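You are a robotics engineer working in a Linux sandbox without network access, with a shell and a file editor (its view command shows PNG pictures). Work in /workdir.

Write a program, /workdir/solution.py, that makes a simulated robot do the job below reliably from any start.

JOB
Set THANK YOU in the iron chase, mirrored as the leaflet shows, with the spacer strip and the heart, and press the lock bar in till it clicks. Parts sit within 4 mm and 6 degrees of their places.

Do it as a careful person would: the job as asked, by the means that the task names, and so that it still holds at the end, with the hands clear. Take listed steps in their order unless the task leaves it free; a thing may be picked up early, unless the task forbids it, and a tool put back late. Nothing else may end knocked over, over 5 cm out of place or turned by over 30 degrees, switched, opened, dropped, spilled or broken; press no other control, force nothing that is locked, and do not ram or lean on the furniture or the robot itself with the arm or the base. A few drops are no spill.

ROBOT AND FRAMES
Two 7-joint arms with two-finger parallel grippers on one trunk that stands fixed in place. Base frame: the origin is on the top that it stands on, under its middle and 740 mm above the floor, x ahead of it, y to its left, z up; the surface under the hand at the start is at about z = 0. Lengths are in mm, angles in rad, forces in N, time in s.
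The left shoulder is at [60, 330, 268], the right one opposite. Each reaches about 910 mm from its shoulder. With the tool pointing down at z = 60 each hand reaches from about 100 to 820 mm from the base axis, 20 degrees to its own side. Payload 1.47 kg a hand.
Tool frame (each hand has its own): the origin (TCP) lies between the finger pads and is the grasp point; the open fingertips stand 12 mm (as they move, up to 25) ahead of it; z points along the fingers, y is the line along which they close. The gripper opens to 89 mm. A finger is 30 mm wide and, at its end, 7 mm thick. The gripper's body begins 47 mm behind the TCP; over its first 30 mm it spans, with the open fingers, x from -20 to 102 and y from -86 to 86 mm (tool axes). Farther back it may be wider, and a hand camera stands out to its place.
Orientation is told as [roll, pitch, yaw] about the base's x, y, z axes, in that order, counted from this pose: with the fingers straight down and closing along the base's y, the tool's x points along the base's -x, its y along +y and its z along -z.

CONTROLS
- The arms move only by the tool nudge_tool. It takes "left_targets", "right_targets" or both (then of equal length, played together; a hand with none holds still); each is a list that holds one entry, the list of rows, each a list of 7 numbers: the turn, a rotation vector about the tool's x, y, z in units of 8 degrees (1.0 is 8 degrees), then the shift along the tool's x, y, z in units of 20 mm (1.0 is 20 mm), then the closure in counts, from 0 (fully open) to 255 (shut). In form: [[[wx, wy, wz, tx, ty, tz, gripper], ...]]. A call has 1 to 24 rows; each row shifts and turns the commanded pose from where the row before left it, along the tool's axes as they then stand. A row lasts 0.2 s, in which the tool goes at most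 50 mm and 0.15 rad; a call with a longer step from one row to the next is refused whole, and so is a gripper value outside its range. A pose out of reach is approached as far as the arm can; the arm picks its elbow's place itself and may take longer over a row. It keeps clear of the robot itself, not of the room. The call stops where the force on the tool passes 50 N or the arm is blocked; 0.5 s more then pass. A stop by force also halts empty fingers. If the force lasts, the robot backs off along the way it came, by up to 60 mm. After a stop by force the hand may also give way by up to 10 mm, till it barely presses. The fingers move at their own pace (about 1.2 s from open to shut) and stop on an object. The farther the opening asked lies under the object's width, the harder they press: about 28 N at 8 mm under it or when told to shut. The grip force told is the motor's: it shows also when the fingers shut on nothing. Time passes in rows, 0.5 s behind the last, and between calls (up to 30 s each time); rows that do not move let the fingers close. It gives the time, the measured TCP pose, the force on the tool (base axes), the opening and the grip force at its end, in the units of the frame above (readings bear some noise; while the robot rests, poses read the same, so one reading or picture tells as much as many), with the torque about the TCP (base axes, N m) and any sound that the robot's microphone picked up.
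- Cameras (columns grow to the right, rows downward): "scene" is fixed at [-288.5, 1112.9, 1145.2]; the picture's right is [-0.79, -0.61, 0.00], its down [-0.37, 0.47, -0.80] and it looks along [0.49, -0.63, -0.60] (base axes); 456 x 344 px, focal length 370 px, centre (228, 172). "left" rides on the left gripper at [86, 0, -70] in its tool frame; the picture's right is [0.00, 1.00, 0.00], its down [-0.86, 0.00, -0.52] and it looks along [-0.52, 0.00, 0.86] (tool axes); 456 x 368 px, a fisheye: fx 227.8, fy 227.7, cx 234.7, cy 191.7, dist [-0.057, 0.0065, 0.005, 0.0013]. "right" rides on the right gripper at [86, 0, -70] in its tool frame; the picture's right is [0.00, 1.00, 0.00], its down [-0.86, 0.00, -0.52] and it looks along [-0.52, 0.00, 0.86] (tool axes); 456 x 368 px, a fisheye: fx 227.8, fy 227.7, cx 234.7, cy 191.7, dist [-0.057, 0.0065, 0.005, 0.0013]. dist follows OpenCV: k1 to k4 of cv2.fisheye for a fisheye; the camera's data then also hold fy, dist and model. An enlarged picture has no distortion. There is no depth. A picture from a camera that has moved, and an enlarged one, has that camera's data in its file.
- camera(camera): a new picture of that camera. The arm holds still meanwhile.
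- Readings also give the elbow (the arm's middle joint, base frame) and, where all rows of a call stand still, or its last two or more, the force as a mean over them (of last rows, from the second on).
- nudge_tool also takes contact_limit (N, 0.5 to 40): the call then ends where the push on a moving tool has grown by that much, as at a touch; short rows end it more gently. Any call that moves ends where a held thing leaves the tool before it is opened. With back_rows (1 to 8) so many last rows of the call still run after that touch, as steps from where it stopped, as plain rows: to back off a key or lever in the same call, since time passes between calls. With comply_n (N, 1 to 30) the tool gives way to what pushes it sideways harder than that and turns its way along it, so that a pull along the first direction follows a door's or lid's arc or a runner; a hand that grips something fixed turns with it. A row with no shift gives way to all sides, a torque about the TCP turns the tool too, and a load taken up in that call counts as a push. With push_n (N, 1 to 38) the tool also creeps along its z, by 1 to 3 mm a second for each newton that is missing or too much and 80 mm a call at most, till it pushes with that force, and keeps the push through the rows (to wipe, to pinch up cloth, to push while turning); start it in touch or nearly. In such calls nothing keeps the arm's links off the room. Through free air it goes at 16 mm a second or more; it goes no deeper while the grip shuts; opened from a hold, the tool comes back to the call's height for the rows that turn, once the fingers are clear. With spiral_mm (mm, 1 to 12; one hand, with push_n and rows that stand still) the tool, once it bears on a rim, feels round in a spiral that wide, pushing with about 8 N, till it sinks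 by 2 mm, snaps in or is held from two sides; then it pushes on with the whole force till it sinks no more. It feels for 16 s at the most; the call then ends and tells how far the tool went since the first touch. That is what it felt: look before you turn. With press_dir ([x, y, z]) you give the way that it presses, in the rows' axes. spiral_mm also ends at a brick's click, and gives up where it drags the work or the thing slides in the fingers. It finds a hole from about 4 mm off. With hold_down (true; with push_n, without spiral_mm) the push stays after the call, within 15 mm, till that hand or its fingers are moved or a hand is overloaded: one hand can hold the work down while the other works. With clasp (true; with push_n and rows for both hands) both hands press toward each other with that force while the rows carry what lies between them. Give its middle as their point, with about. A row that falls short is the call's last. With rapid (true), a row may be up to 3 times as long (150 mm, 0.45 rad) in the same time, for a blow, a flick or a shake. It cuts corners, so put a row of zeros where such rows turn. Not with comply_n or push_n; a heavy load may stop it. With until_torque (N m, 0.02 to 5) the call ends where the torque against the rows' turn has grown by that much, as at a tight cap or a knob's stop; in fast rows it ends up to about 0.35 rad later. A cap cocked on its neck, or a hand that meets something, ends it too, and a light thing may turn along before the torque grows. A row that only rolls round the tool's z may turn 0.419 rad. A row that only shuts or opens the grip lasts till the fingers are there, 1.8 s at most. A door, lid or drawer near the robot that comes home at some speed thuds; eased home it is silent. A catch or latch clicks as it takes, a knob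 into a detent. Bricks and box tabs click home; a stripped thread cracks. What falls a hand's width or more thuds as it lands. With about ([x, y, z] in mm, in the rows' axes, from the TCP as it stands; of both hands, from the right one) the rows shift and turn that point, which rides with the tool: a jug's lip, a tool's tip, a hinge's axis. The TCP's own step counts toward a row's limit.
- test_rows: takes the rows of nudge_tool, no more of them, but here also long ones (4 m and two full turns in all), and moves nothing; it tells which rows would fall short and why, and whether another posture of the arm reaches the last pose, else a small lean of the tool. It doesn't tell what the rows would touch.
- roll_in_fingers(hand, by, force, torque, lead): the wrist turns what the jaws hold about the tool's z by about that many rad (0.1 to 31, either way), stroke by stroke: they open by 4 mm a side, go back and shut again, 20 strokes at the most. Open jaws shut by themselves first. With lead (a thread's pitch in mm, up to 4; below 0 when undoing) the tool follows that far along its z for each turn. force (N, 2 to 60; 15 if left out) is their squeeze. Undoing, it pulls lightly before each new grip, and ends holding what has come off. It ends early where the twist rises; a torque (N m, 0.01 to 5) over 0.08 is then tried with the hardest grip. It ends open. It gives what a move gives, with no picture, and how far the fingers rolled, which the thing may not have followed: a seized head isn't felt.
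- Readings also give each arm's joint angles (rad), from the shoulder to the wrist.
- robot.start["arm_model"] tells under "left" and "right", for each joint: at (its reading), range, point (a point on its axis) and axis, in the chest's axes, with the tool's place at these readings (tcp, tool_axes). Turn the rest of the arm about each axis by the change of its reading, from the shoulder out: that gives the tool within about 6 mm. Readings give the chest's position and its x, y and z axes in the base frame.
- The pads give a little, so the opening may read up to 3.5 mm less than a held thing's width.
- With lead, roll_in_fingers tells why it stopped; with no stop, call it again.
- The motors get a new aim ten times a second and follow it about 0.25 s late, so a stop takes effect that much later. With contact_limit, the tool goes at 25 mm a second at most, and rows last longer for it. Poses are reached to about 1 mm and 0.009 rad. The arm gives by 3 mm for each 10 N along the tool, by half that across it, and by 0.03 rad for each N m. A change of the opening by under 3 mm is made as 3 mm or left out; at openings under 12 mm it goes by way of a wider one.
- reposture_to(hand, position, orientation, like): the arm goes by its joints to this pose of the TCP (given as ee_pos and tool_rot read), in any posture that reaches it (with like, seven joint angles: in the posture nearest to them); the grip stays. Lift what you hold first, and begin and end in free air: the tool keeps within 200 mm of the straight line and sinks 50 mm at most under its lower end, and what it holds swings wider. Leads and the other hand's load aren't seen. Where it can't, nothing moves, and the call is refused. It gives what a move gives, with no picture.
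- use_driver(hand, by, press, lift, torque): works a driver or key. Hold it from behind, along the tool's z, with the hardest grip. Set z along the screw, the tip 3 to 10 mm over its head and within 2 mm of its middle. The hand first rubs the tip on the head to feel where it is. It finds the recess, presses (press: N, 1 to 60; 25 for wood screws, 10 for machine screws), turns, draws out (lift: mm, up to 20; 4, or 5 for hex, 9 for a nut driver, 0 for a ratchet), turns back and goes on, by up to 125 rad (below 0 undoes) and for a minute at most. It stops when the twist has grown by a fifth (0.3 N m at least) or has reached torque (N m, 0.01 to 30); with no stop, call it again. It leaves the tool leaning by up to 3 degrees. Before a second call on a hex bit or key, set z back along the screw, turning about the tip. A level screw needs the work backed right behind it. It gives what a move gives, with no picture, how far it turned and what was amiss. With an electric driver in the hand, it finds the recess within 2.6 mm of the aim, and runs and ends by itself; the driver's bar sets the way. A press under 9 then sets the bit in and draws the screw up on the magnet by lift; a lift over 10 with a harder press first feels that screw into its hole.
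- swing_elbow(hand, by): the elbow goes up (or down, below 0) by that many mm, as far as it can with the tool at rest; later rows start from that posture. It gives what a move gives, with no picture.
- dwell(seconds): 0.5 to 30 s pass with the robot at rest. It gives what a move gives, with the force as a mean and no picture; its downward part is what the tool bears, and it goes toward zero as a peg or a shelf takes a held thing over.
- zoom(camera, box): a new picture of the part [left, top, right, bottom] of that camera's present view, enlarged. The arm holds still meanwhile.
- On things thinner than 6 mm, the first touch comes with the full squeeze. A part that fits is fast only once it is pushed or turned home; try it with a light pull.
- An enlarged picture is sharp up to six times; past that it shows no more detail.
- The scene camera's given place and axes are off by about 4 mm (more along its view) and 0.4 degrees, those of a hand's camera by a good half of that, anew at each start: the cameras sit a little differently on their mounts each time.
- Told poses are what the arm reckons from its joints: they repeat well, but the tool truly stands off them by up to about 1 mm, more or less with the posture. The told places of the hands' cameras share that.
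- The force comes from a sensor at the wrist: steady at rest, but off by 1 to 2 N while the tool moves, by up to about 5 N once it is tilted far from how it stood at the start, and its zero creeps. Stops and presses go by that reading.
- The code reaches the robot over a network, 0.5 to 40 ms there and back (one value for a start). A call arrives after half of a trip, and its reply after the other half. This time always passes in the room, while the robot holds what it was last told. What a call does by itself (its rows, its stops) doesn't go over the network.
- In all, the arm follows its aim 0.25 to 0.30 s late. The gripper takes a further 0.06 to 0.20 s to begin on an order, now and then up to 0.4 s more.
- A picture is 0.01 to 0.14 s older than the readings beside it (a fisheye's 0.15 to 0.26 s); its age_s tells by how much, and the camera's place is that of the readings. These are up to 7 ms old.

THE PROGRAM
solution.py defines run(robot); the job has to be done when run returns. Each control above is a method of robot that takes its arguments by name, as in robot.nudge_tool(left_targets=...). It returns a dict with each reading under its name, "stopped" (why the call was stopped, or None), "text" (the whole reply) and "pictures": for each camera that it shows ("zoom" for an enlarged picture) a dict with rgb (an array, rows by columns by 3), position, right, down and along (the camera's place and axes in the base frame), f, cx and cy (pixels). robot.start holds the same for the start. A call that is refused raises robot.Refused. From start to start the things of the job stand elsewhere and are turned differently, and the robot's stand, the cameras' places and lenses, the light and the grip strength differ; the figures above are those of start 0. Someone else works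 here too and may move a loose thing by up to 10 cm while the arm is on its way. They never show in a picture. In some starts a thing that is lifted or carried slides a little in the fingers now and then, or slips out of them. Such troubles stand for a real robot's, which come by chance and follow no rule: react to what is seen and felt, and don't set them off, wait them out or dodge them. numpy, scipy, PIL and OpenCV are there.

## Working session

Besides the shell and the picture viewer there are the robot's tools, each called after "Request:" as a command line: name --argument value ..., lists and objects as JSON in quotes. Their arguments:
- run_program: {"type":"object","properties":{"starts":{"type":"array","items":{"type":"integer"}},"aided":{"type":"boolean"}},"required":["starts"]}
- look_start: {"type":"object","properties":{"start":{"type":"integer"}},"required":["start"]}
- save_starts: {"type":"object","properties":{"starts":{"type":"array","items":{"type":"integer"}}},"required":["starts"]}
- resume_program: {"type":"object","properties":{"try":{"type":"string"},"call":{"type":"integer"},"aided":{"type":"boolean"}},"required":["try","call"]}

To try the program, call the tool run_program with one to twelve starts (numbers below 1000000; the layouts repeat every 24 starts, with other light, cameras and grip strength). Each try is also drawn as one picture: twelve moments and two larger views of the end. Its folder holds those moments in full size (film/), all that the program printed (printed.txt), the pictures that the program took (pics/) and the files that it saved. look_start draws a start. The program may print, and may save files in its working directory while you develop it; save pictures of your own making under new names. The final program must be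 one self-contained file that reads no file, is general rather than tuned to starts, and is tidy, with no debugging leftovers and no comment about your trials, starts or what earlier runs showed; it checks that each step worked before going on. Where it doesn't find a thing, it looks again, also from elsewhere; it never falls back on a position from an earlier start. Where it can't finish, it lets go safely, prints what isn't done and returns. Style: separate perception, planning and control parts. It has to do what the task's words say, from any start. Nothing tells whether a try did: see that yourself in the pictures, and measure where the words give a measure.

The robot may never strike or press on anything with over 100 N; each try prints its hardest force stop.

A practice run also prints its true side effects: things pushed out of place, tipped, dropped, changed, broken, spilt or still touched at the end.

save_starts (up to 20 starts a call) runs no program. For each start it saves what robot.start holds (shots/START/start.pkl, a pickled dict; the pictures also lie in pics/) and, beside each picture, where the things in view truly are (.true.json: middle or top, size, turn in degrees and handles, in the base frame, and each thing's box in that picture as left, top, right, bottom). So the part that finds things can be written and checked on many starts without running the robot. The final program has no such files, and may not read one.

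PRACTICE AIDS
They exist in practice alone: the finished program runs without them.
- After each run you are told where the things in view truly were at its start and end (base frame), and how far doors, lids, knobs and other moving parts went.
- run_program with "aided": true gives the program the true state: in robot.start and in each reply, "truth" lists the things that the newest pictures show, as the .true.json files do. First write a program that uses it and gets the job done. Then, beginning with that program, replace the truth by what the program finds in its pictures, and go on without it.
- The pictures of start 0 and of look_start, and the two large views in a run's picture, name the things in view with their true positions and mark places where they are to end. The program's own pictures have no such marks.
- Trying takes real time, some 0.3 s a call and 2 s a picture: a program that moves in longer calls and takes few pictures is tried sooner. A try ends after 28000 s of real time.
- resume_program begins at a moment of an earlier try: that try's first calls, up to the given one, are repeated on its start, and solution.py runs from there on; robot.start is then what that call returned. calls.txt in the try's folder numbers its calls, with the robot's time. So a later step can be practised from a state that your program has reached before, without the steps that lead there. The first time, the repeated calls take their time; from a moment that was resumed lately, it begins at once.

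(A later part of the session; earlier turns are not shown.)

```bash
cd /workdir && cat src/b2_search.py
```

```text
class TopView:
    """Pictures taken from one place, laid side by side as a plan of the level `height`.

    Columns run along the base's x and rows against its y, so nothing is mirrored.
    """
    MM = 2.0

    def __init__(self, views, low, high, height=26.0, boxes=()):
        self.views, self.height, self.boxes = views, height, boxes
        self.eye = views[0].eye
        self.origin = np.array([low[0], high[1]], float)
        columns, rows = ((np.array(high) - low) / self.MM).astype(int)
        self.grid = self.place(np.stack(np.meshgrid(np.arange(columns), np.arange(rows)), -1))
        self.rgb = np.zeros((rows, columns, 3), np.float32)
        self.valid = np.zeros((rows, columns), bool)
        for view in views:
            pixels = view.project(self.grid)
            shown = view.shows(pixels)
            blur = 0.35 * self.MM * view.pixels_per_mm(self.grid[rows // 2, columns // 2])
            rgb = sample(cv2.GaussianBlur(view.rgb, (0, 0), np.clip(blur, 0.4, 4)), pixels)
            both = shown & self.valid
            if both.sum() > 100:
                rgb *= np.median((self.rgb[both] + 2) / (rgb[both] + 2), axis=0)
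            self.rgb[shown & ~both] = rgb[shown & ~both]
            self.valid |= shown
        self.valid &= ~hidden(self.grid.reshape(-1, 3), self.eye, boxes).reshape(rows, columns)
        self.tones = np.sqrt(self.rgb + 4)

    def place(self, pixels, height=None):
        """Where a thing at the given height is, if it shows at these pixels."""
        flat = self.origin + np.asarray(pixels) * (self.MM, -self.MM)
        points = np.concatenate([flat, np.full(flat[..., :1].shape, self.height)], -1)
        if height is None:
            return points
        return self.eye + (points - self.eye) * (height - self.eye[2]) / (self.height - self.eye[2])

    def pixel(self, points):
        points = self.eye + (points - self.eye) * ((self.height - self.eye[2])
                                                   / (points[..., 2:] - self.eye[2]))
        return (points[..., :2] - self.origin) / (self.MM, -self.MM)

    def footprint(self, frame, half):
        """The pixels that a box covers."""
        hull = cv2.convexHull(np.round(self.pixel(apply(frame, CORNERS * half))).astype(np.int32))
        return cv2.fillConvexPoly(np.zeros(self.valid.shape, np.uint8), hull, 1) > 0

    def without(self, boxes):
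        """A copy in which the table behind the boxes is left out."""
        other = copy(self)
        table = self.place(self.pixel(self.grid), 0.0).reshape(-1, 3)
        other.valid = self.valid & ~hidden(table, self.eye, boxes).reshape(self.valid.shape)
        return other

    def green(self):
        red, green, _ = cv2.split(self.rgb)
        return self.valid & (green > 1.25 * red + 4)


def kernel(width, height):
    return np.ones((int(height / TopView.MM) | 1, int(width / TopView.MM) | 1), np.uint8)


def morph(mask, operation, width, height):
    return cv2.morphologyEx(mask.astype(np.uint8), operation, kernel(width, height),
                            borderType=cv2.BORDER_CONSTANT, borderValue=0) > 0


def find_mat(tops):
    """The mat as a pose and half its size, or None."""
    points = np.vstack([top.place(np.argwhere(morph(top.green(), cv2.MORPH_OPEN, 30, 30))[:, ::-1],
                                  MAT_TOP)[:, :2] for top in tops])
    if len(points) < 1000:
        return None
    cells = np.round((points - points.min(0)) / 10).astype(int)
    coarse = np.zeros(cells.max(0) + 1, np.uint8)
    coarse[tuple(cells.T)] = 1
    _, labels, stats, _ = cv2.connectedComponentsWithStats(coarse)
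    areas = stats[labels[tuple(cells.T)], cv2.CC_STAT_AREA]
    middle, size, angle = cv2.minAreaRect(points[areas > 0.2 * areas.max()].astype(np.float32))
    return (pose((*middle, MAT_TOP / 2), rotation(np.radians(angle) * Z)),
            np.array([*size, MAT_TOP]) / 2)


def find_leaflet(tops, mat):
    """The foot of the leaflet, a long strip of bare paper behind the mat: its x and its two ends."""
    strips = []
    for top in tops:
        bright = top.rgb.max(2)
        paper = top.valid & (top.rgb.min(2) > 0.76 * bright) & (bright > 45)
        strip = morph(morph(paper, cv2.MORPH_CLOSE, 0, 6), cv2.MORPH_OPEN, 0, 160)
        strips.append(top.place(np.argwhere(strip)[:, ::-1], 0.0))
    points = np.vstack(strips)
    points = points[points[:, 0] > mat[0][0, 3] + mat[1][:2].min() - 30]
    if len(points) > 100:
        foot = points[points[:, 0] < points[:, 0].min() + 16]
        return foot[:, 0].min(), foot[:, 1].min(), foot[:, 1].max()


def scan(top, image, rate, count):
    """The best places for a pattern at any turn: (value, pixel, heading), best first.

    `rate` gives the value at each pixel of an image in which the pattern runs along the rows.
    """
    side = int(np.hypot(*image.shape))
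    middle = np.array(image.shape[::-1]) / 2
    usable = morph(top.valid, cv2.MORPH_ERODE, 6, 6).astype(np.float32)
    found = []
    for degrees in range(0, 180, 3):
        warp = cv2.getRotationMatrix2D(middle, -degrees, 1)
        warp[:, 2] += side / 2 - middle
        values = rate(*(cv2.warpAffine(layer, warp, (side, side)) for layer in (image, usable)))
        for _ in range(3):
            _, value, _, at = cv2.minMaxLoc(values)
            cv2.circle(values, at, 15, -1e3, -1)
            found.append((value, cv2.invertAffineTransform(warp) @ (*at, 1), np.radians(degrees)))
    best = []
    for value, at, angle in sorted(found, key=lambda entry: -entry[0]):
        if len(best) < count and all(np.linalg.norm(at - other) > 16
                                     or abs(np.sin(angle - turned)) > 0.3
                                     for _, other, turned in best):
            best.append((value, at, angle))
    return best


def shifted(image, right, down):
    """The image as seen from that many mm farther right and down."""
    return np.roll(image, (-round(down / TopView.MM), -round(right / TopView.MM)), (0, 1))


def mean(image, width, height):
    return cv2.blur(image, kernel(width, height).shape[::-1])


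def scan_bright_rectangles(top, image, length, widths, count):
    def rate(turned, usable):
        sides = []
        for right, down, span, gaps in ((0, 1, (0.9 * length, 0), widths),
                                        (1, 0, (0, 0.8 * min(widths)), [length])):
            slope = cv2.Sobel(turned, -1, right, down, scale=0.25) * usable
            slope = mean(slope / (abs(slope) + 1.5), *span)
            rise, fall = (cv2.dilate(sign * slope, kernel(8 * right, 4 * down)) for sign in (1, -1))
            sides.append(np.max([np.minimum(shifted(rise, -right * gap / 2, -down * gap / 2),
                                            shifted(fall, right * gap / 2, down * gap / 2))
                                 for gap in gaps], 0))
        return sides[0] + 0.5 * sides[1]
    return scan(top, image, rate, count)


def colours(views, frame, points):
    """The colours at some of a part's points, from the picture that shows most of them."""
    pixels = [view.project(apply(frame, points)) for view in views]
    best = np.argmax([view.shows(at).sum() for view, at in zip(views, pixels)])
    shown = views[best].shows(pixels[best])
    return 1 + sample(views[best].rgb, pixels[best][None])[0][shown if shown.sum() > 2 else ...]


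def best_fit(views, shape, guesses, reach, **options):
    return max((fit_shape(views, shape, guess, reach, **options) for guess in guesses),
               key=lambda fit: fit.score)


def spread(frame, reach, heights=(0,)):
    """Poses around a frame, shifted in its own plane and to the given heights."""
    return [frame @ pose(shift) for shift in product((0, -reach, reach), (0, -reach, reach), heights)]


def label_strength(views, frame):
    """How much the place of the chase's label looks like brass, from 0 to 1."""
    points = [(x, y, CHASE.half[2]) for x in (-23, -19, -15, 15, 19, 23) for y in (60, 62, 64)]
    red, _, blue = np.median(colours(views, frame, points), axis=0)
    return np.clip((red - blue) / (red + 30), 0, 1)


def find_chase(top):
    """Looks for the dark rim, and takes the end with the brass label for the head."""
    def rate(turned, usable):
        x, y = (CHASE.half[:2] + BED) / 2
        long, short = mean(turned * usable, 2 * x, 10), mean(turned * usable, 10, 2 * y)
        walls = [shifted(long, 0, y), shifted(long, 0, -y), shifted(short, x, 0),
                 shifted(short, -x, 0)]
        return sum(walls) + 2 * np.min(walls, 0)
    valley = cv2.morphologyEx(top.tones[..., 1], cv2.MORPH_BLACKHAT, kernel(36, 36))
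    (_, at, angle), = scan(top, np.tanh(valley / 2.5), rate, 1)
    guess = pose(top.place(at, MAT_TOP + CHASE.size[2]) - CHASE.half[2] * Z, rotation(angle * Z))
    away = unit((guess[:3, 3] - top.eye) * (1, 1, 0))
    fit = best_fit(top.views, CHASE, [pose(k * away) @ guess for k in (0, 4, 8)], 6.0,
                   boxes=top.boxes, slack=(10, 10, 4, 0.08, 0.08, 0.3))
    guess = max((fit.frame, fit.frame @ turn(np.pi * Z)),
                key=lambda frame: label_strength(top.views, frame))
    return fit_shape(top.views, CHASE, guess, boxes=top.boxes, slack=(4, 4, 4, 0.05, 0.05, 0.1))


def looks_like(shape, views, frame):
    """Whether the part's upper side has the colours that it should have."""
    if shape is CHASE:
        return label_strength(views, frame) > 0.25
    if shape.relief:
        points = PATCH[np.all(abs(PATCH) < shape.half - 2, -1)] + shape.half[2] * Z
        dark = np.median(colours(views, frame, points[on_glyph(shape, points)] + shape.relief * Z), 0)
        light = np.percentile(colours(views, frame, points[~on_glyph(shape, points)]), 75, axis=0)
        return (light[0] > 1.25 * dark[0] and light[0] > 1.5 * light[2]
                and dark[2] / dark[0] > light[2] / light[0] - 0.05)
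    up = upper_axis(frame)
    line, across = np.outer(np.linspace(-62, 62, 32), X) + up * shape.half, np.cross(up, X)
    red, green, blue = np.percentile(colours(views, frame, np.vstack(
        [line + k * across * shape.half for k in (-0.55, 0.55)])), 60, 0)
    for sign in (1, -1):
        beside = np.percentile(colours(views, frame, line + sign * across * (shape.half + 3.5)), 60, 0)
        on_steel = shape is SPACER and beside.max() < 1.25 * beside.min()
        if blue < 1.15 * beside[2] and not on_steel:
            return False
    return green < 1.25 * red and (blue > 0.79 * red) == (shape is LOCK_BAR)


def fit_strip(views, shape, guess, supports, boxes=()):
    """The best fit for the spacer or the lock bar, lying on any of its long sides near the guess.

    `supports` gives the planes on which a strip may rest at a pose; if it fits on none of them,
    it is taken to lean on something.
    """
    def lying(frame, sideways):
        top = frame[:3, 3] + shape.half @ abs(upper_axis(frame)) * Z
        for plane, roll in product(supports(frame), range(4 if shape.face else 2)):
            height, (eye, at) = shape.size[2 - roll % 2], apply(inverse(plane), [views[0].eye, top])
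            middle = eye + (at - eye) * (height - eye[2]) / (at[2] - eye[2]) - height / 2 * Z
            for y in (0, -sideways, sideways):
                yield (plane @ pose(middle, rotation(heading(inverse(plane) @ frame) * Z))
                       @ pose(y * Y, rotation(roll * np.pi / 2 * X)))

    def best(frames, reach):
        ups = [(frame, abs(upper_axis(frame))) for frame in frames]
        fits = [fit_shape(views, shape, frame, reach, boxes=boxes,
                          slack=np.r_[10 - 9.7 * up, 0.005 + 0.1 * up + 0.005 * (1 - X)])
                for frame, up in ups]
        return max(fits, key=lambda fit: fit.evidence + 20 * looks_like(shape, views, fit.frame))

    fit = best(lying(guess, 7.0), 4.0)
    fit = best([fit.frame @ pose(x * X) for x in range(-48, 49, 6)], 4.0)
    fit = best(lying(fit.frame, 2.5), 2.5)
    leaning = best_fit(views, shape, [fit.frame @ turn(pitch * Y) for pitch in (0, 0.2, -0.2)], 5.0,
                       boxes=boxes) if fit.score < 0.7 else fit
    return leaning if leaning.score > fit.score + 0.15 else fit


def find_strips(top, supports):
    """Fits for whatever might be the spacer or the lock bar: a list of (shape, fit)."""
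    found = []
    for value, at, angle in scan_bright_rectangles(top, top.tones[..., 2], 139, (8, 12, 16, 20), 4):
        for shape in STRIPS:
            flat = pose(top.place(at) - shape.half[1] * Z, rotation(angle * Z)) @ turn(np.pi / 2 * X)
            if value > 0.3 and looks_like(shape, top.views, flat):
                fit = fit_strip(top.views, shape, flat, supports, top.boxes)
                if fit.count > 40 and looks_like(shape, top.views, fit.frame):
                    found.append((shape, fit))
    return found


PATCH = 2.0 * np.stack(np.meshgrid(np.arange(-24, 25), np.arange(24, -25, -1), [0]), -1)[:, :, 0]


@cache
def face_patterns():
    """Every block's face at every turn, on a 2 mm grid: its key, its pattern and its area."""
    keys, patterns, areas = [], [], []
    for shape in BLOCKS.values():
        blurred = cv2.GaussianBlur(face_picture(shape), (0, 0), 8)
        for angle in np.radians(np.arange(0, 180 if shape.reversible else 360, 12)):
            local = PATCH[10:-10, 10:-10] @ rotation(angle * Z)
            area = (abs(local[..., :2]) < shape.half[:2]).all(-1).ravel()
            pattern = -sample(blurred, 8 * (shape.half[:2] + local[..., :2] * (1, -1))).ravel()
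            keys.append((shape, angle))
            patterns.append(unit((pattern - pattern[area].mean()) * area))
            areas.append(area)
    return keys, np.array(patterns, np.float32), np.array(areas, np.float32)


def identify_block(views, spot, boxes=()):
    """Which block's face, level or tilted, shows near the spot: (shape, fit) or None."""
    view = max(views, key=lambda view: view.shows(view.project(spot + PATCH[::3, ::3])).sum())
    feature = cv2.GaussianBlur(view.tones @ np.float32([1, 0, -0.4]), (0, 0),
                               np.clip(0.7 * view.pixels_per_mm(spot), 0.3, 6))
    keys, patterns, areas = face_patterns()
    matches = []
    for tilt in [0 * X] + [0.38 * rotation(k * np.pi / 4 * Z) @ X for k in range(8)]:
        plane = pose(spot, rotation(tilt))
        patch = sample(feature, view.project(apply(plane, PATCH)))
        windows = np.lib.stride_tricks.sliding_window_view(patch - patch.mean(), (29, 29))
        windows = windows.reshape(-1, 29 * 29).T
        variance = areas @ windows ** 2 - (areas @ windows) ** 2 / areas.sum(1, keepdims=True)
        likeness = patterns @ windows / np.sqrt(variance + 0.1 * areas.sum(1, keepdims=True))
        for k in np.argsort(-likeness.max(1))[:3]:
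            (shape, angle), (row, column) = keys[k], divmod(likeness[k].argmax(), 21)
            depth = (shape.half[2] + shape.relief / 2) * Z
            matches.append((likeness[k].max(), shape,
                            plane @ pose(PATCH[row + 14, column + 14] - depth, rotation(angle * Z))))
    matches.sort(key=lambda match: -match[0])
    fits = [(likeness, shape, fit_shape(views, shape, guess, 3.0, boxes=boxes,
                                        slack=(6, 6, 6, 0.3, 0.3, 0.3)))
            for likeness, shape, guess in matches[:4] if likeness > 0.55]
    fits = [entry for entry in fits if looks_like(entry[1], views, entry[2].frame)]
    if fits:
        return max(fits, key=lambda entry: entry[0] + 2 * entry[2].score)[1:]


def block_spots(top, skip):
    """Places with dark strokes and edges that run all ways, outside the pixels to skip."""
    red, usable = top.tones[..., 0], morph(top.valid & ~skip, cv2.MORPH_ERODE, 4, 4)
    slope = (cv2.Sobel(red, -1, 1, 0) + 1j * cv2.Sobel(red, -1, 0, 1)) / 4
    strength = np.clip(abs(slope) - 0.5, 0, 1.5) * usable
    direction = strength * np.exp(2j * np.angle(slope))
    stroke = cv2.morphologyEx(red, cv2.MORPH_BLACKHAT, kernel(40, 40))
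    stroke = np.clip(stroke - 1, 0, 1) * (usable & ~morph(top.green(), cv2.MORPH_DILATE, 4, 4))
    strength, along, across, stroke = (cv2.GaussianBlur(layer, (0, 0), 11 / top.MM) for layer in
                                       (strength, direction.real, direction.imag, stroke))
    busy = np.sqrt(np.maximum(strength - np.hypot(along, across), 0) * np.minimum(stroke, 0.3))
    spots = []
    while len(spots) < 16 and busy.max() > 0.24:
        at = cv2.minMaxLoc(busy)[3]
        spots.append(top.place(at, 28.0))
        cv2.circle(busy, at, int(30 / top.MM), 0, -1)
    return spots


class Camera:
    """The camera on one hand.  It takes pictures where the hand stands and never moves it."""

    def __init__(self, robot, hand):
        self.robot, self.hand = robot, hand
        self.lens = robot.start["pictures"][hand.side]
        self.mount_error = None

    def zoom(self, points):
        """An enlarged picture that shows the points, as far as they are in sight."""
        lens, error = self.lens, np.eye(4) if self.mount_error is None else self.mount_error
        local = apply(inverse(self.hand.pose @ CAMERA_IN_TOOL @ error), points)
        angle = np.arctan2(np.hypot(local[:, 0], local[:, 1]), local[:, 2]).clip(0, 1.4)
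        radius = angle * np.polyval([*lens["dist"][::-1], 1], angle ** 2)
        pixels = lens["f"] * radius[:, None] * unit(local[:, :2]) + (lens["cx"], lens["cy"])
        size = np.array(lens["rgb"].shape[1::-1])
        low = np.clip(pixels.min(0), 0, size - 30)
        high = np.clip(pixels.max(0), low + 30, size)
        reply = self.robot.zoom(camera=self.hand.side, box=[*low.tolist(), *high.tolist()])
        return View(reply["pictures"]["zoom"], error)

    def own_boxes(self):
        """The parts of the hand that may hide things."""
        return placed(self.hand.pose, grown(finger_boxes(self.hand.opening), 1.2)
                      + [box((-22, -90, -90), (22, 90, -46))])

    def calibrate(self):
        """Finds how the camera sits on its mount, unless that is known; the fingers are open."""
        if self.mount_error is None:
            view = self.zoom(apply(self.hand.pose, CORNERS * (20, 60, 15) + 4 * Z))
            self.mount_error = camera_mount_error(view, self.hand.pose, self.hand.opening)

    def top_view(self, low, high, tiles=2):
        xs, ys = (np.linspace(low[k], high[k], tiles + 1) for k in (0, 1))
        views = [self.zoom([(x, y, 20) for x in np.linspace(x0 - 10, x1 + 10, 3)
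                            for y in np.linspace(y0 - 10, y1 + 10, 3)])
                 for x0, x1 in zip(xs, xs[1:]) for y0, y1 in zip(ys, ys[1:])]
        return TopView(views, low, high, boxes=self.own_boxes())

    def close_views(self, shape, frame, margin):
        """One picture of a block, or one of each half of a long part."""
        corners = CORNERS * (shape.half + margin)
        if shape.relief:
            return [self.zoom(apply(frame, corners))]
        return [self.zoom(apply(frame, corners * (0.55, 1, 1) + 0.45 * end * corners[-1] * X))
                for end in (1, -1)]

    def find_parts(self, top, known, supports, thorough):
        """Sightings (shape, fit) in a top view, outside the `known` boxes."""
        skip = np.zeros_like(top.valid)
        for frame, half in known:
            skip |= top.footprint(frame, half)
        found, chase = find_strips(top, supports), find_chase(top)
        if chase.score > 0.55 and looks_like(CHASE, top.views, chase.frame):
            found.append((CHASE, chase))
            for frame, half in placed(chase.frame, chase_boxes()[1:]):
                skip |= top.footprint(frame, half + 2)
        for spot in block_spots(top, skip):
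            match = identify_block(top.views, spot, top.boxes)
            if thorough and (not match or match[1].score < 0.8):
                match = identify_block([self.zoom(spot + 45 * CORNERS * (1, 1, 0.3))], spot, top.boxes)
            found += [match] if match else []
        return [(shape, fit) for shape, fit in found if fit.score > 0.55]

    def measure(self, shape, guess, supports, boxes):
        """The pose of a lying part near the guess, or None if it isn't there."""
        views, boxes = self.close_views(shape, guess, 18), boxes + self.own_boxes()
        if shape in STRIPS:
            fit = fit_strip(views, shape, guess, supports, boxes)
            flipped = fit.frame @ turn(np.pi * X)
            if not any(face_shows(shape, apply(inverse(frame), views[0].eye))
                       for frame in (fit.frame, flipped)) and flipped[:3, 2] @ guess[:3, 2] > 0:
                fit.frame = flipped
        else:
            fits = [fit_shape(views, shape, guess, reach, boxes=boxes) for reach in (2.0, 5.0)]
            if max(fit.score for fit in fits) < 0.85:
                match = identify_block(views, guess[:3, 3] + 10 * Z, boxes)
                fits += [match[1]] if match and match[0] is shape else []
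            fit = fit_shape(views, shape, max(fits, key=lambda fit: fit.score).frame, 1.2, boxes=boxes)
        if fit.score > 0.62 and looks_like(shape, views, fit.frame):
            return nearest_twin(shape, fit.frame, guess)

    def measure_held(self, shape, grasp):
        """The tool's pose in the frame of the part that it holds, or None if that is unclear."""
        guess, boxes = self.hand.pose @ inverse(grasp), self.own_boxes()
        views = self.close_views(shape, guess, 7)
        across = abs(grasp[:3, 1])
        slack = np.r_[3 - 1.5 * across, 0.01 + 0.15 * across]
        fit = fit_shape(views, shape, guess, boxes=boxes, slack=slack)
        if fit.score < 0.8:
            slides = [guess @ pose(grasp[:3, :3] @ (x, 0, z), rotation(angle * across))
                      for x in (-10, -5, 0, 5, 10) for z in (0, 4) for angle in (-0.2, 0, 0.2)]
            fit = max([fit] + [fit_shape(views, shape, slide, 3.0, boxes=boxes, slack=slack)
                               for slide in slides], key=lambda one: one.evidence)
        if fit.score > 0.55:
            return inverse(fit.frame) @ self.hand.pose

    def measure_offered(self, shape, guess, boxes):
        """The pose of a strip that the other hand holds out, or None."""
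        fit = best_fit(self.close_views(shape, guess, 12), shape, spread(guess, 4.0), 3.5,
                       boxes=boxes + self.own_boxes(), slack=(4, 4, 2, 0.02, 0.03, 0.05))
        return fit.frame if fit.score > 0.5 else None

    def measure_chase(self, guess, contents, boxes, rough):
        """The chase's pose near the guess, or None.  Only a rough guess is tilted to fit."""
        views = self.close_views(CHASE, guess, (10, 10, 0))
        boxes = boxes + self.own_boxes() + grown(placed(guess, contents), 1.5)
        guesses, slack = spread(guess, 3.5), (5, 5, 1.5, 0.001, 0.001, 0.1)
        if rough:
            level = pose((*guess[:2, 3], MAT_TOP + CHASE.half[2]), rotation(heading(guess) * Z))
            guesses = spread(guess, 5, (-3, 3)) + spread(level, 5, (0, -MAT_TOP))
            slack = (5, 5, 4, 0.05, 0.05, 0.1)
        fit = best_fit(views, CHASE, guesses, 3.5, boxes=boxes, slack=slack)
        fit = best_fit(views, CHASE, spread(fit.frame, 1.2), 1.5, boxes=boxes, slack=slack)
        return fit.frame if fit.score > 0.6 else None
```

```bash
cd /workdir && cat src/c_kinematics.py src/d_planning.py
```

```text
# =============================================================================
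# Planning
# =============================================================================

TUCK_COST = 7.0


class ArmModel:
    """Kinematics of one arm, for many postures at once."""

    def __init__(self, description, chest):
        axes, shift = np.eye(3), np.zeros(3)
        self.points, self.axes = [], []
        for angle, point, axis in zip(description["at"], np.array(description["point"]),
                                      np.array(description["axis"])):
            self.points.append(axes @ point + shift + chest)
            self.axes.append(np.round(axes @ axis))
            undo = rotation(-angle * unit(axis))
            shift, axes = axes @ (point - undo @ point) + shift, axes @ undo
        self.tcp = axes @ description["tcp"] + shift + chest
        self.tool_axes = np.round(axes @ np.array(description["tool_axes"]).T)
        limits = np.array(description["range"])
        self.middle, self.half_range = limits.mean(1), (limits[:, 1] - limits[:, 0]) / 2
        self.base = self.points[0][:2]
        self.sense = self.axes[0][2]

    def forward(self, joints):
        """TCP positions and axes, and the joints' points and axes."""
        frame = np.tile(np.eye(3), (len(joints), 1, 1))
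        at = np.tile(self.points[0], (len(joints), 1))
        points, axes = [], []
        for i, axis in enumerate(self.axes):
            at = at + frame @ (self.points[i] - self.points[max(i - 1, 0)])
            points.append(at)
            axes.append(frame @ axis)
            cross, angle = np.cross(np.eye(3), axis), joints[:, i, None, None]
            frame = frame @ (np.eye(3) + np.sin(angle) * cross
                             + (1 - np.cos(angle)) * (cross @ cross))
        return (at + frame @ (self.tcp - self.points[6]), frame @ self.tool_axes,
                np.stack(points, 1), np.stack(axes, 1))

    def solve(self, targets, seeds, rounds=30):
        """Joint angles near the seeds, and their margin to the limits (-1: not reached)."""
        joints = np.array(seeds, float)
        for i in range(rounds):
            position, frame, points, axes = self.forward(joints)
            error = np.c_[(targets[:, :3, 3] - position) / 300,
                          rotation_vector(targets[:, :3, :3] @ frame.transpose(0, 2, 1))]
            transposed = np.concatenate([np.cross(axes, position[:, None] - points) / 300, axes], 2)
            jacobian = transposed.transpose(0, 2, 1)
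            margin = self.half_range - abs(joints - self.middle)
            ease = -np.sign(joints - self.middle) * np.clip(0.25 - margin, 0, 0.15)
            ease *= i < rounds - 5
            rest = error[..., None] - jacobian @ ease[..., None]
            step = ease + (transposed @ np.linalg.solve(jacobian @ transposed + 5e-4 * np.eye(6),
                                                        rest))[..., 0]
            joints += step * np.minimum(1, 0.35 / (abs(step).max(1, keepdims=True) + 1e-9))
        reached = (abs(error).max(1) < 2e-3) & (points[:, 3, 2] > 330)
        return joints, np.where(reached, margin.min(1), -1.0)

    def polar(self, position):
        offset = np.asarray(position)[..., :2] - self.base
        return np.hypot(offset[..., 0], offset[..., 1]), np.arctan2(offset[..., 1], offset[..., 0])

    def seeds(self, targets, tuck):
        """Rough postures: plain (tuck 0), or with the hand tucked under the forearm (1, -1)."""
        azimuth = self.polar(targets[:, :3, 3])[1]
        yaw = np.arctan2(-targets[:, 0, 1], targets[:, 1, 1])
        if tuck:
            seed = np.array([1.1 * tuck, -0.25, -0.9 * tuck, 2.8, 2.7 * tuck, -0.5, 0.55 * tuck])
        else:
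            seed = np.array([0, 0, 0, 2.0, 0, 1.0, np.pi])
        seeds = np.tile(seed, (len(targets), 1))
        seeds[:, 0] += self.sense * azimuth
        seeds[:, 6] = wrap(seeds[:, 6] + self.sense * (azimuth - yaw))
        return seeds

    def postures(self, *stages):
        """The best posture for each target of the first stage, from which the tool can go on
        to its targets of the later stages, and what that costs (infinite: out of reach)."""
        stages = np.array(stages)
        count = stages.shape[1]
        best, costs = np.zeros((count, 7)), np.full(count, np.inf)
        radius = self.polar(stages[..., :3, 3])[0]
        for tuck in (0, 1, -1):
            rows = np.flatnonzero((costs > TUCK_COST) & (radius.max(0) < (330 if tuck else 860)))
            if not len(rows):
                continue
            first, cost = None, np.zeros(len(rows))
            joints = self.seeds(stages[0, rows], tuck)
            for targets in stages[:, rows]:
                joints, margin = self.solve(targets, joints, 30 if first is None else 14)
                first = joints if first is None else first
                cost = np.maximum(cost, strain(joints, margin, tuck))
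            better = cost < costs[rows]
            best[rows[better]], costs[rows[better]] = first[better], cost[better]
        return best, costs


def strain(joints, margin, tuck):
    cost = (TUCK_COST * abs(tuck) + 12 * np.clip(0.25 - margin, 0, 1)
            + 3 * np.clip(0.7 - joints[:, 3], 0, 1))
    if not tuck:
        cost += 2 * np.clip(abs(joints[:, 2]) - 0.3, 0, 2) + 3 * np.clip(abs(joints[:, 6]) - 2.6, 0, 1)
    return np.where((margin < 0.1) | (joints[:, 3] < 0.4), np.inf, cost)


def tuck_of(joints):
    return int(np.sign(joints[4])) if abs(joints[4]) > 1.9 and joints[5] < 0 else 0


def gaps(frames, boxes, obstacles):
    """For each frame, how far the boxes that ride on it stay from the obstacles, at least."""
    moving = np.array(frames)[:, None] @ np.array([middle for middle, _ in boxes])
    fixed = np.array([middle for middle, _ in obstacles])
    a, b = (np.array([half for _, half in group]) for group in (boxes, obstacles))
    offset = fixed[:, :3, 3] - moving[:, :, None, :3, 3]
    result = np.linalg.norm(offset, axis=3) - np.linalg.norm(a, axis=1)[:, None]
    result -= np.linalg.norm(b, axis=1)
    i, j, k = np.nonzero(result < 30)
    first, second = moving[i, j, :3, :3].transpose(0, 2, 1), fixed[k, :3, :3].transpose(0, 2, 1)
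    axes = unit(np.concatenate([first, second, np.cross(
        first[:, :, None], second[:, None]).reshape(-1, 9, 3) + 1e-6], 1)).transpose(0, 2, 1)
    result[i, j, k] = (abs(offset[i, j, k, None] @ axes) - a[j, None] @ abs(first @ axes)
                       - b[k, None] @ abs(second @ axes)).max((1, 2), initial=-np.inf)
    return result.min((1, 2))


class World:
    """Where things were seen last."""

    def __init__(self, pillars):
        self.pillars = pillars      # the robot's own columns
        self.mat = None
        self.leaflet = None
        self.chase = None
        self.loose = {}             # poses in the base frame
        self.seated = {}            # how far each sticks out of its slot, to the left and the foot
        self.lost = {}              # near which point to look for a thing
        self.glimpsed = set()       # what has not been seen from close by yet

    def knows(self, shape):
        return self.chase is not None and CHASE not in self.lost if shape is CHASE \
            else shape in self.loose

    def lose(self, shape, point):
        self.loose.pop(shape, None)
        self.lost[shape] = point

    def contents(self, without=None):
        return [part for shape in self.seated if shape is not without
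                for part in placed(slot_of(shape), shape.boxes)]

    def things(self, without=None):
        boxes = [part for shape, frame in self.loose.items() if shape is not without
                 for part in placed(frame, shape.boxes)]
        if self.chase is not None:
            boxes += placed(self.chase, chase_boxes() + self.contents(without))
        return boxes

    def supports(self, frame):
        """The planes on which a strip with about this middle and heading may rest."""
        if self.chase is not None and all(abs(inverse(self.chase) @ frame)[:2, 3] < BED):
            return [self.chase @ pose(BED_Z * Z)]
        steps, level = np.arange(-70, 71, 5), pose(frame[:3, 3] * (1, 1, 0), rotation(heading(frame) * Z))
        middle, half = self.mat
        points = apply(inverse(middle) @ level, np.outer(steps, X))
        on_mat = steps[(abs(points[:, :2]) < half[:2]).all(1)]
        if len(on_mat) < 2:
            return [level]
        slope = MAT_TOP / (70 + abs(on_mat).min())
        tipped = level @ pose(70 * slope * Z, rotation(-slope * np.sign(on_mat.mean()) * Y))
        return [pose(MAT_TOP * Z)] * int(abs(on_mat).min() < 15) + [tipped] * (len(on_mat) < 18)

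    def leaflet_boxes(self):
        """The room behind the leaflet's front, which leans back by about 35 degrees."""
        if not self.leaflet:
            return []
        x, low, high = self.leaflet
        return placed(pose((x - 6, 0, 0), rotation(0.6 * Y)),
                      [box((0, low - 25, -20), (150, high + 25, 340))])

    def pillar_boxes(self, point):
        return [part for at in self.pillars for part in placed(
            pose((*at, 0), rotation(np.arctan2(*(point[:2] - at)[::-1]) * Z)),
            [box((-64, -45, 0), (64, 45, 14)), box((-50, -42, 0), (50, 42, 330))])]

    def obstacles(self, near, without=None):
        return ([box((-900, -1200, -50), (1200, 1200, 0))] + ([self.mat] if self.mat else [])
                + self.leaflet_boxes() + self.pillar_boxes(near) + self.things(without))

    def take_in(self, sightings):
        """Keeps the best sighting of each part that lies where a part can lie."""
        taken = {}
        for shape, fit in sorted(sightings, key=lambda sighting: -sighting[1].score):
            others = [part for other, frame in taken.items() if other is not CHASE
                      for part in placed(frame, other.boxes)]
            if (shape not in taken and shape not in self.seated and -12 < fit.frame[2, 3] < 70
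                    and all(gaps([fit.frame], shape.boxes, [other])[0] > -7
                            for other in others + self.leaflet_boxes())):
                taken[shape] = fit.frame
        for shape, frame in taken.items():
            known = self.chase if shape is CHASE else self.loose.get(shape)
            if self.lost.pop(shape, None) is None and known is not None:
                change = inverse(known) @ nearest_twin(shape, frame, known)
                if (np.linalg.norm((frame - known)[:2, 3]) < 12
                        and distance(change, np.eye(4))[1] < 0.2):
                    continue
            self.glimpsed.add(shape)
            if shape is CHASE:
                self.chase = frame
            else:
                self.loose[shape] = frame


@dataclass
class Transfer:
    """One hand takes a part and brings it to a goal: a pose on the mat, or None for its slot."""
    side: str
    frame: np.ndarray       # the part's pose
    grasp: np.ndarray       # the tool's pose in the part's frame
    opening: float          # of the fingers on their way down
    cost: float
    goal: np.ndarray = None


STANDOFF = 55.0             # how far over a grasp the hand stands to look
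HOVER = 36.0                # how far over its slot a part is held to look
GRIP_DEPTH = {SPACER: 11.0, LOCK_BAR: 7.0}
PAD = np.array([(x, 0, -z) for x in np.arange(-13, 14, 2.0) for z in np.arange(1.5, 26, 2.0)])
MEETING = np.array([370.0, 0.0, 200.0])     # where the hands pass a strip
PASSING_OFFSET = 32.0
PRESS_LIMIT = 45.0          # N


def grip_width(shape, grasp):
    return 2 * shape.half @ abs(grasp[:3, 1])


def standoff(frame, grasp):
    return frame @ pose(STANDOFF * upper_axis(frame)) @ grasp


def grasps(shape, up, across, depths, leans, offsets):
    """Grasps from the side `up` that close along `across`: a list of (grasp, cost).

    A depth is that of the fingers' lowest corner; an offset runs along the tool's x.
    """
    tip = fingertip(2 * shape.half @ abs(across))
    found = []
    for sign, depth, lean, offset in product((1, -1), depths, leans, offsets):
        upright = np.c_[np.cross(up, sign * across), sign * across, -up]
        axes, slant = upright @ rotation(lean * Y), abs(np.sin(lean))
        end = up * (shape.half @ abs(up) - depth + 6 * slant) + offset * upright[:, 0]
        touching = apply(pose(end, axes), PAD)
        touching = touching[(abs(touching) < shape.half - 0.5).all(1)]
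        if len(touching) > 14:
            cost = 25 / len(touching) + 0.05 * abs(touching.mean(0) @ upright[:, 0]) + 3 * slant
            found.append((pose(end - tip * axes[:, 2], axes), cost))
    return found


class Planner:
    """Chooses hands, grasps, places and ways.  It moves nothing."""

    def __init__(self, world, models):
        self.world, self.models = world, models

    def entry(self, shape):
        """Where a part goes down, counted from its slot, so as to miss its neighbours."""
        before, above = neighbours(shape)
        x, y = {SPACER: (-3.5, -16.0), LOCK_BAR: (0.0, -3.5)}.get(shape, (-4.0, -3.0))
        for other in before[-1:]:
            x += self.world.seated[other][0]
        for line in above[-1:]:
            y += min(self.world.seated[other][1] for other in line)
        return np.array([x, y, 0.0])

    def release_heights(self, shape, tools, reserve=0.0):
        """How high over its slot a part has to be let go, held so, for the fingers to be clear."""
        obstacles = chase_boxes() + self.world.contents(shape)
        fingers = finger_boxes(shape.size[1] + 3)
        spots = [self.entry(shape)]
        if shape is not SPACER:
            spots += [0 * X, reserve * (X - Y)]
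        heights = np.full(len(tools), np.inf)
        for height in np.arange(14.0, -0.1, -0.5):
            room = [gaps(pose(spot + height * Z) @ slot_of(shape) @ np.array(tools), fingers,
                         obstacles) for spot in spots]
            heights[np.min(room, 0) > 0.9] = height
        return heights

    def seating_grasps(self, shape):
        """For each hand, the grasps with which it can put the part in its slot, cheapest first."""
        offsets = (-24, -12, 0, 12, 24) if shape in STRIPS else (-12, -8, -5, -2, 0, 2, 5, 8, 12)
        options = grasps(shape, Z, Y, [GRIP_DEPTH.get(shape, 8.0)], (0, 0.3, -0.3, 0.55, -0.55),
                         offsets)
        tools, costs = np.array([tool for tool, _ in options]), np.array([c for _, c in options])
        heights = self.release_heights(shape, tools, reserve=2.0)
        costs += 0.4 * (heights - heights.min()) if heights.min() < np.inf else np.inf
        slot = self.world.chase @ pose(self.entry(shape)) @ slot_of(shape)
        low = np.array([slot @ pose(min(h, 14) * Z) @ tool for h, tool in zip(heights, tools)])
        obstacles = self.world.obstacles(slot[:3, 3], shape)
        costs[gaps(low, hand_boxes(shape.size[1] + 3), obstacles) < 0.3] = np.inf
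        options = {}
        for side, model in self.models.items():
            total = costs + model.postures(slot @ pose(HOVER * Z) @ tools, low)[1]
            options[side] = [(tools[k], total[k]) for k in np.argsort(total) if total[k] < np.inf]
        return options

    def holding_costs(self, side, shape, frames, tools):
        """What it costs to take (or leave) a part at each pose with each grasp, and how wide the
        fingers may stand there."""
        low = np.array(frames) @ np.array(tools)
        costs = self.models[side].postures([standoff(*pair) for pair in zip(frames, tools)], low)[1]
        openings = np.zeros(len(low))
        obstacles = self.world.obstacles(low[:, :3, 3].mean(0), shape)
        widths = np.round([grip_width(shape, tool) for tool in tools], 1)
        for width, spare in product(set(widths), (14.0, 7.0)):
            rows = np.flatnonzero((widths == width) & (costs < np.inf) & (openings == 0))
            if len(rows):
                boxes = hand_boxes(width + spare) + finger_boxes(width)
                openings[rows[gaps(low[rows], boxes, obstacles) > 1.2]] = width + spare
        return np.where(openings > 0, costs + (openings < widths + 10), np.inf), openings

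    def pickups(self, side, shape, frame, options):
        """The transfers that begin with one of these grasps, as far as they are possible."""
        if not options:
            return []
        costs, openings = self.holding_costs(side, shape, [frame] * len(options),
                                             [tool for tool, _ in options])
        return [Transfer(side, frame, tool, opening, cost + more)
                for (tool, cost), more, opening in zip(options, costs, openings) if more < np.inf]

    def free_places(self, shape, up=Z, count=2):
        """Poses on the mat with the side `up` on top, near both hands and away from other things."""
        middle, half = self.world.mat
        lying = rotation(np.cross(up, Z) * np.pi / 2 if up[2] > -1 else np.pi * X)
        places = []
        for angle in np.arange(8) * np.pi / 4:
            frames = np.array(sorted((pose((x, y, MAT_TOP + shape.half @ abs(up)),
                                           rotation(angle * Z) @ lying)
                                      for x in range(250, 480, 25) for y in range(-300, 301, 25)),
                                     key=lambda frame: np.hypot(2 * (frame[0, 3] - 370), frame[1, 3])))
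            corners = (inverse(middle) @ frames @ np.c_[CORNERS * shape.half, np.ones(8)].T)[:, :2]
            frames = frames[(abs(corners).max(2) < half[:2] - 12).all(1)]
            others = self.world.things(shape) + self.world.leaflet_boxes()
            places += list(frames[gaps(frames, shape.boxes, others) > 28][:3 * count:3])
        return places

    def putdowns(self, shape, pickups, goals):
        """Each pickup with each goal (pose, cost) at which that hand can leave the part."""
        transfers = []
        for side in self.models:
            pairs = list(product(sorted((one for one in pickups if one.side == side),
                                        key=lambda one: one.cost)[:12], goals))
            if pairs:
                costs, _ = self.holding_costs(side, shape, [goal for _, (goal, _) in pairs],
                                              [one.grasp for one, _ in pairs])
                transfers += [replace(one, goal=goal, cost=one.cost + cost + more)
                              for (one, (goal, cost)), more in zip(pairs, costs) if more < np.inf]
        return transfers

    def resting_place(self, side, shape, grasp):
        """Where a hand can best leave the part that it holds, or None."""
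        up = upper_axis(turn(np.pi * X) @ inverse(grasp))
        goals = self.staging_goals(shape, self.seating_grasps(shape)) if up[2] == 1 else []
        goals += [(place, 50.0) for place in self.free_places(shape, up)]
        found = self.putdowns(shape, [Transfer(side, None, grasp, 0.0, 0.0)], goals)
        return min(found, key=lambda one: one.cost).goal if found else None

    def staging_goals(self, shape, seating):
        """Free places from which the part can go to its slot, each with what that will cost."""
        places = self.free_places(shape)
        costs = np.full(len(places), np.inf)
        for side, options in seating.items():
            for tool, cost in options[:6] if places else []:
                costs = np.minimum(costs, cost + self.holding_costs(side, shape, places,
                                                                    [tool] * len(places))[0])
        return [(place, 4 + cost) for place, cost in zip(places, costs) if cost < np.inf]

    def transfers(self, shape):
        """The ways to bring a loose part nearer to its slot, the best first."""
        frame = self.world.loose[shape]
        up = upper_axis(frame)
        if shape in STRIPS and up[2] < 1:
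            found = self.handovers(shape, frame)
        else:
            seating = self.seating_grasps(shape)
            twins = [frame] + [frame @ turn(np.pi * Z)] * shape.reversible
            found = [one for side in self.models for twin in twins
                     for one in self.pickups(side, shape, twin, seating[side])]
            if min((one.cost for one in found), default=np.inf) > 6:
                options = [option for across in ([Y] if shape in STRIPS else [X, Y]) for option in
                           grasps(shape, Z, across, (12.0, 7.0, 4.5), (0, 0.35, -0.35, 0.7),
                                  (-40, -20, 0, 20, 40) if shape in STRIPS else (-14, -7, 0, 7, 14))]
                pickups = [one for side in self.models
                           for one in self.pickups(side, shape, frame, options)]
                found += self.putdowns(shape, pickups, self.staging_goals(shape, seating))
        return sorted(found, key=lambda one: one.cost)

    def handovers(self, shape, frame):
        """Pickups, off the middle, of a strip that the other hand is to take and stand upright."""
        up = upper_axis(frame)
        depth = min(2 * shape.half @ abs(up) - 2.5, 12.0)
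        options = grasps(shape, up, np.cross(up, X), [depth], [0], [PASSING_OFFSET])
        return [one for side in self.models for one in self.pickups(side, shape, frame, options)]

    def meeting(self, shape, side, grasp):
        """Where a hand offers the strip that it holds, and the other hand's grasp on it.

        The hands lean 45 degrees apart, with their cameras toward opposite ends of the strip.
        """
        face = Z if abs(grasp[2, 1]) > 0.7 else grasp[:3, 1].round()
        taking = min((tool for tool, _ in grasps(shape, face, np.cross(face, X), [12.0], [0],
                                                 [PASSING_OFFSET])),
                     key=lambda tool: tool[:3, 0] @ grasp[:3, 0])
        giver, taker = sorted(self.models.values(), key=lambda model: model is not self.models[side])
        sign = np.sign(giver.base[1])
        along, down = sign * np.sign(face @ grasp[:3, 1]) * X, unit(np.array([0, -sign, -1.0]))
        offers = np.array([pose(MEETING, rotation(angle * Z)) @ pose(
            PASSING_OFFSET * along - 8 * down, np.c_[along, np.cross(down, along), down])
            for angle in (0, 0.3, -0.3, 0.6, -0.6)])
        takes = offers @ inverse(grasp) @ taking
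        costs = giver.postures(offers)[1] + taker.postures(takes @ pose(-150 * Z), takes)[1]
        return offers[np.argmin(costs)], taking

    def pokes(self, y, height, yaws, sides):
        """Tool poses that put the shut fingertips at that height over the middle line of the bed,
        turned by one of the yaws against the chase: a list of (side, pose), the best first."""
        leans = (0.0, 0.3, -0.3, 0.55, -0.55)
        tools = np.array([self.world.chase @ pose((0, y, BED_Z + height), rotation(lean * Y))
                          @ tool_pose(fingertip(0) * Z, yaw) for yaw in yaws for lean in leans])
        costs = 5 * np.abs(leans * len(yaws))
        costs[gaps(tools, hand_boxes(0)[6:], self.world.obstacles(tools[0, :3, 3])) < 5] = np.inf
        return self.ranked(sides, costs, tools, pose(STANDOFF * Z) @ tools, tools)

    def ranked(self, sides, costs, tools, *stages):
        """The tool poses as (side, pose) by what they cost with the stages, the cheapest first."""
        found = [(cost + 0.3 * rank, side, tool) for rank, side in enumerate(sides)
                 for cost, tool in zip(costs + self.models[side].postures(*stages)[1], tools)]
        return [(side, tool) for cost, side, tool in sorted(found, key=lambda one: one[0])
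                if cost < np.inf]

    def viewpoints(self, target, eyes, sides):
        """Tool poses that put a camera at one of the eyes with the target in plain sight:
        a list of (side, pose), the best first."""
        tools = [pose(eye, tool[:3, :3]) @ pose(-CAMERA_IN_TOOL[:3, 3]) for eye in eyes
                 for tool in (tool_pose((0, 0, 0), yaw, pitch) for pitch in (0, 0.25)
                              for yaw in np.arange(8) * np.pi / 4)]
        sight = unit(np.array([apply(inverse(tool), target) for tool in tools])
                     - CAMERA_IN_TOOL[:3, 3])
        costs = 4 * np.linalg.norm(sight - (-0.3, 0, 0.95), axis=1)
        costs[(costs > 2.4) | (gaps(tools, hand_boxes(FULLY_OPEN),
                                    self.world.obstacles(target)) < 15)] = np.inf
        return self.ranked(sides, costs, tools, tools)

    def stops(self, side, start, end, joints):
        """Poses at or near the end, each with a posture like `joints`, to which to go by joints."""
        model = self.models[side]
        column, azimuth = pose((*model.base, 0)), model.polar(end[:3, 3])[1]
        back = 0.0 if tuck_of(joints) else model.polar(start[:3, 3])[1] - azimuth
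        poses, seeds = [], []
        for swing, out, spin in product((0, back / 2, back), (0, 50), (0, 0.9, -0.9)):
            outward = pose(out * rotation(azimuth * Z) @ X)
            poses.append(column @ turn(swing * Z) @ inverse(column) @ outward @ end @ turn(spin * Z))
            seeds.append(joints + model.sense * np.array([swing, 0, 0, 0, 0, 0, spin]))
        postures, margins = model.solve(np.array(poses), seeds)
        clear = gaps(poses, hand_boxes(FULLY_OPEN), self.world.obstacles(end[:3, 3])) > 30
        return [(poses[k], postures[k]) for k in np.flatnonzero(clear & (margins > 0.1))]

    def route(self, side, start, start_joints, end, end_joints, boxes, carried):
        """Waypoints round the arm's column, as low as is clear for the boxes on the tool."""
        model = self.models[side]
        (r0, a0), (r1, a1) = model.polar(start[:3, 3]), model.polar(end[:3, 3])
        yaws = [np.arctan2(-frame[0, 1], frame[1, 1]) for frame in (start, end)]
        spin = a1 - a0 - model.sense * (end_joints[6] - start_joints[6])
        spin += wrap(yaws[1] - yaws[0] - spin)
        tilts = [rotation_vector(rotation(-yaw * Z) @ frame[:3, :3] @ TOOL_DOWN)
                 for yaw, frame in zip(yaws, (start, end))]
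        farthest = max(start[0, 3], end[0, 3], 380)
        count = int(max(np.linalg.norm(end[:3, 3] - start[:3, 3]) / 30, abs(spin) / 0.12)) + 2
        way = []
        for t in np.linspace(0, 1, count):
            x, y = model.base + (r0 + t * (r1 - r0)) * rotation((a0 + t * (a1 - a0)) * Z)[:2, 0]
            way.append(pose((min(x, farthest), y, start[2, 3] + t * (end[2, 3] - start[2, 3])),
                            rotation((yaws[0] + t * spin) * Z)
                            @ rotation(tilts[0] + t * (tilts[1] - tilts[0])) @ TOOL_DOWN))
        obstacles = [box((-900, -1200, -50), (1200, 1200, 36))] + self.world.leaflet_boxes()
        obstacles += self.world.things(carried)
        for height in (0, 80, 95, 110, 130, 160, 200, 260, 330):
            lifted = [raised(frame, height) for frame in way]
            if gaps(lifted, boxes, obstacles).min() > 8:
                break
        return lifted + [end]
```

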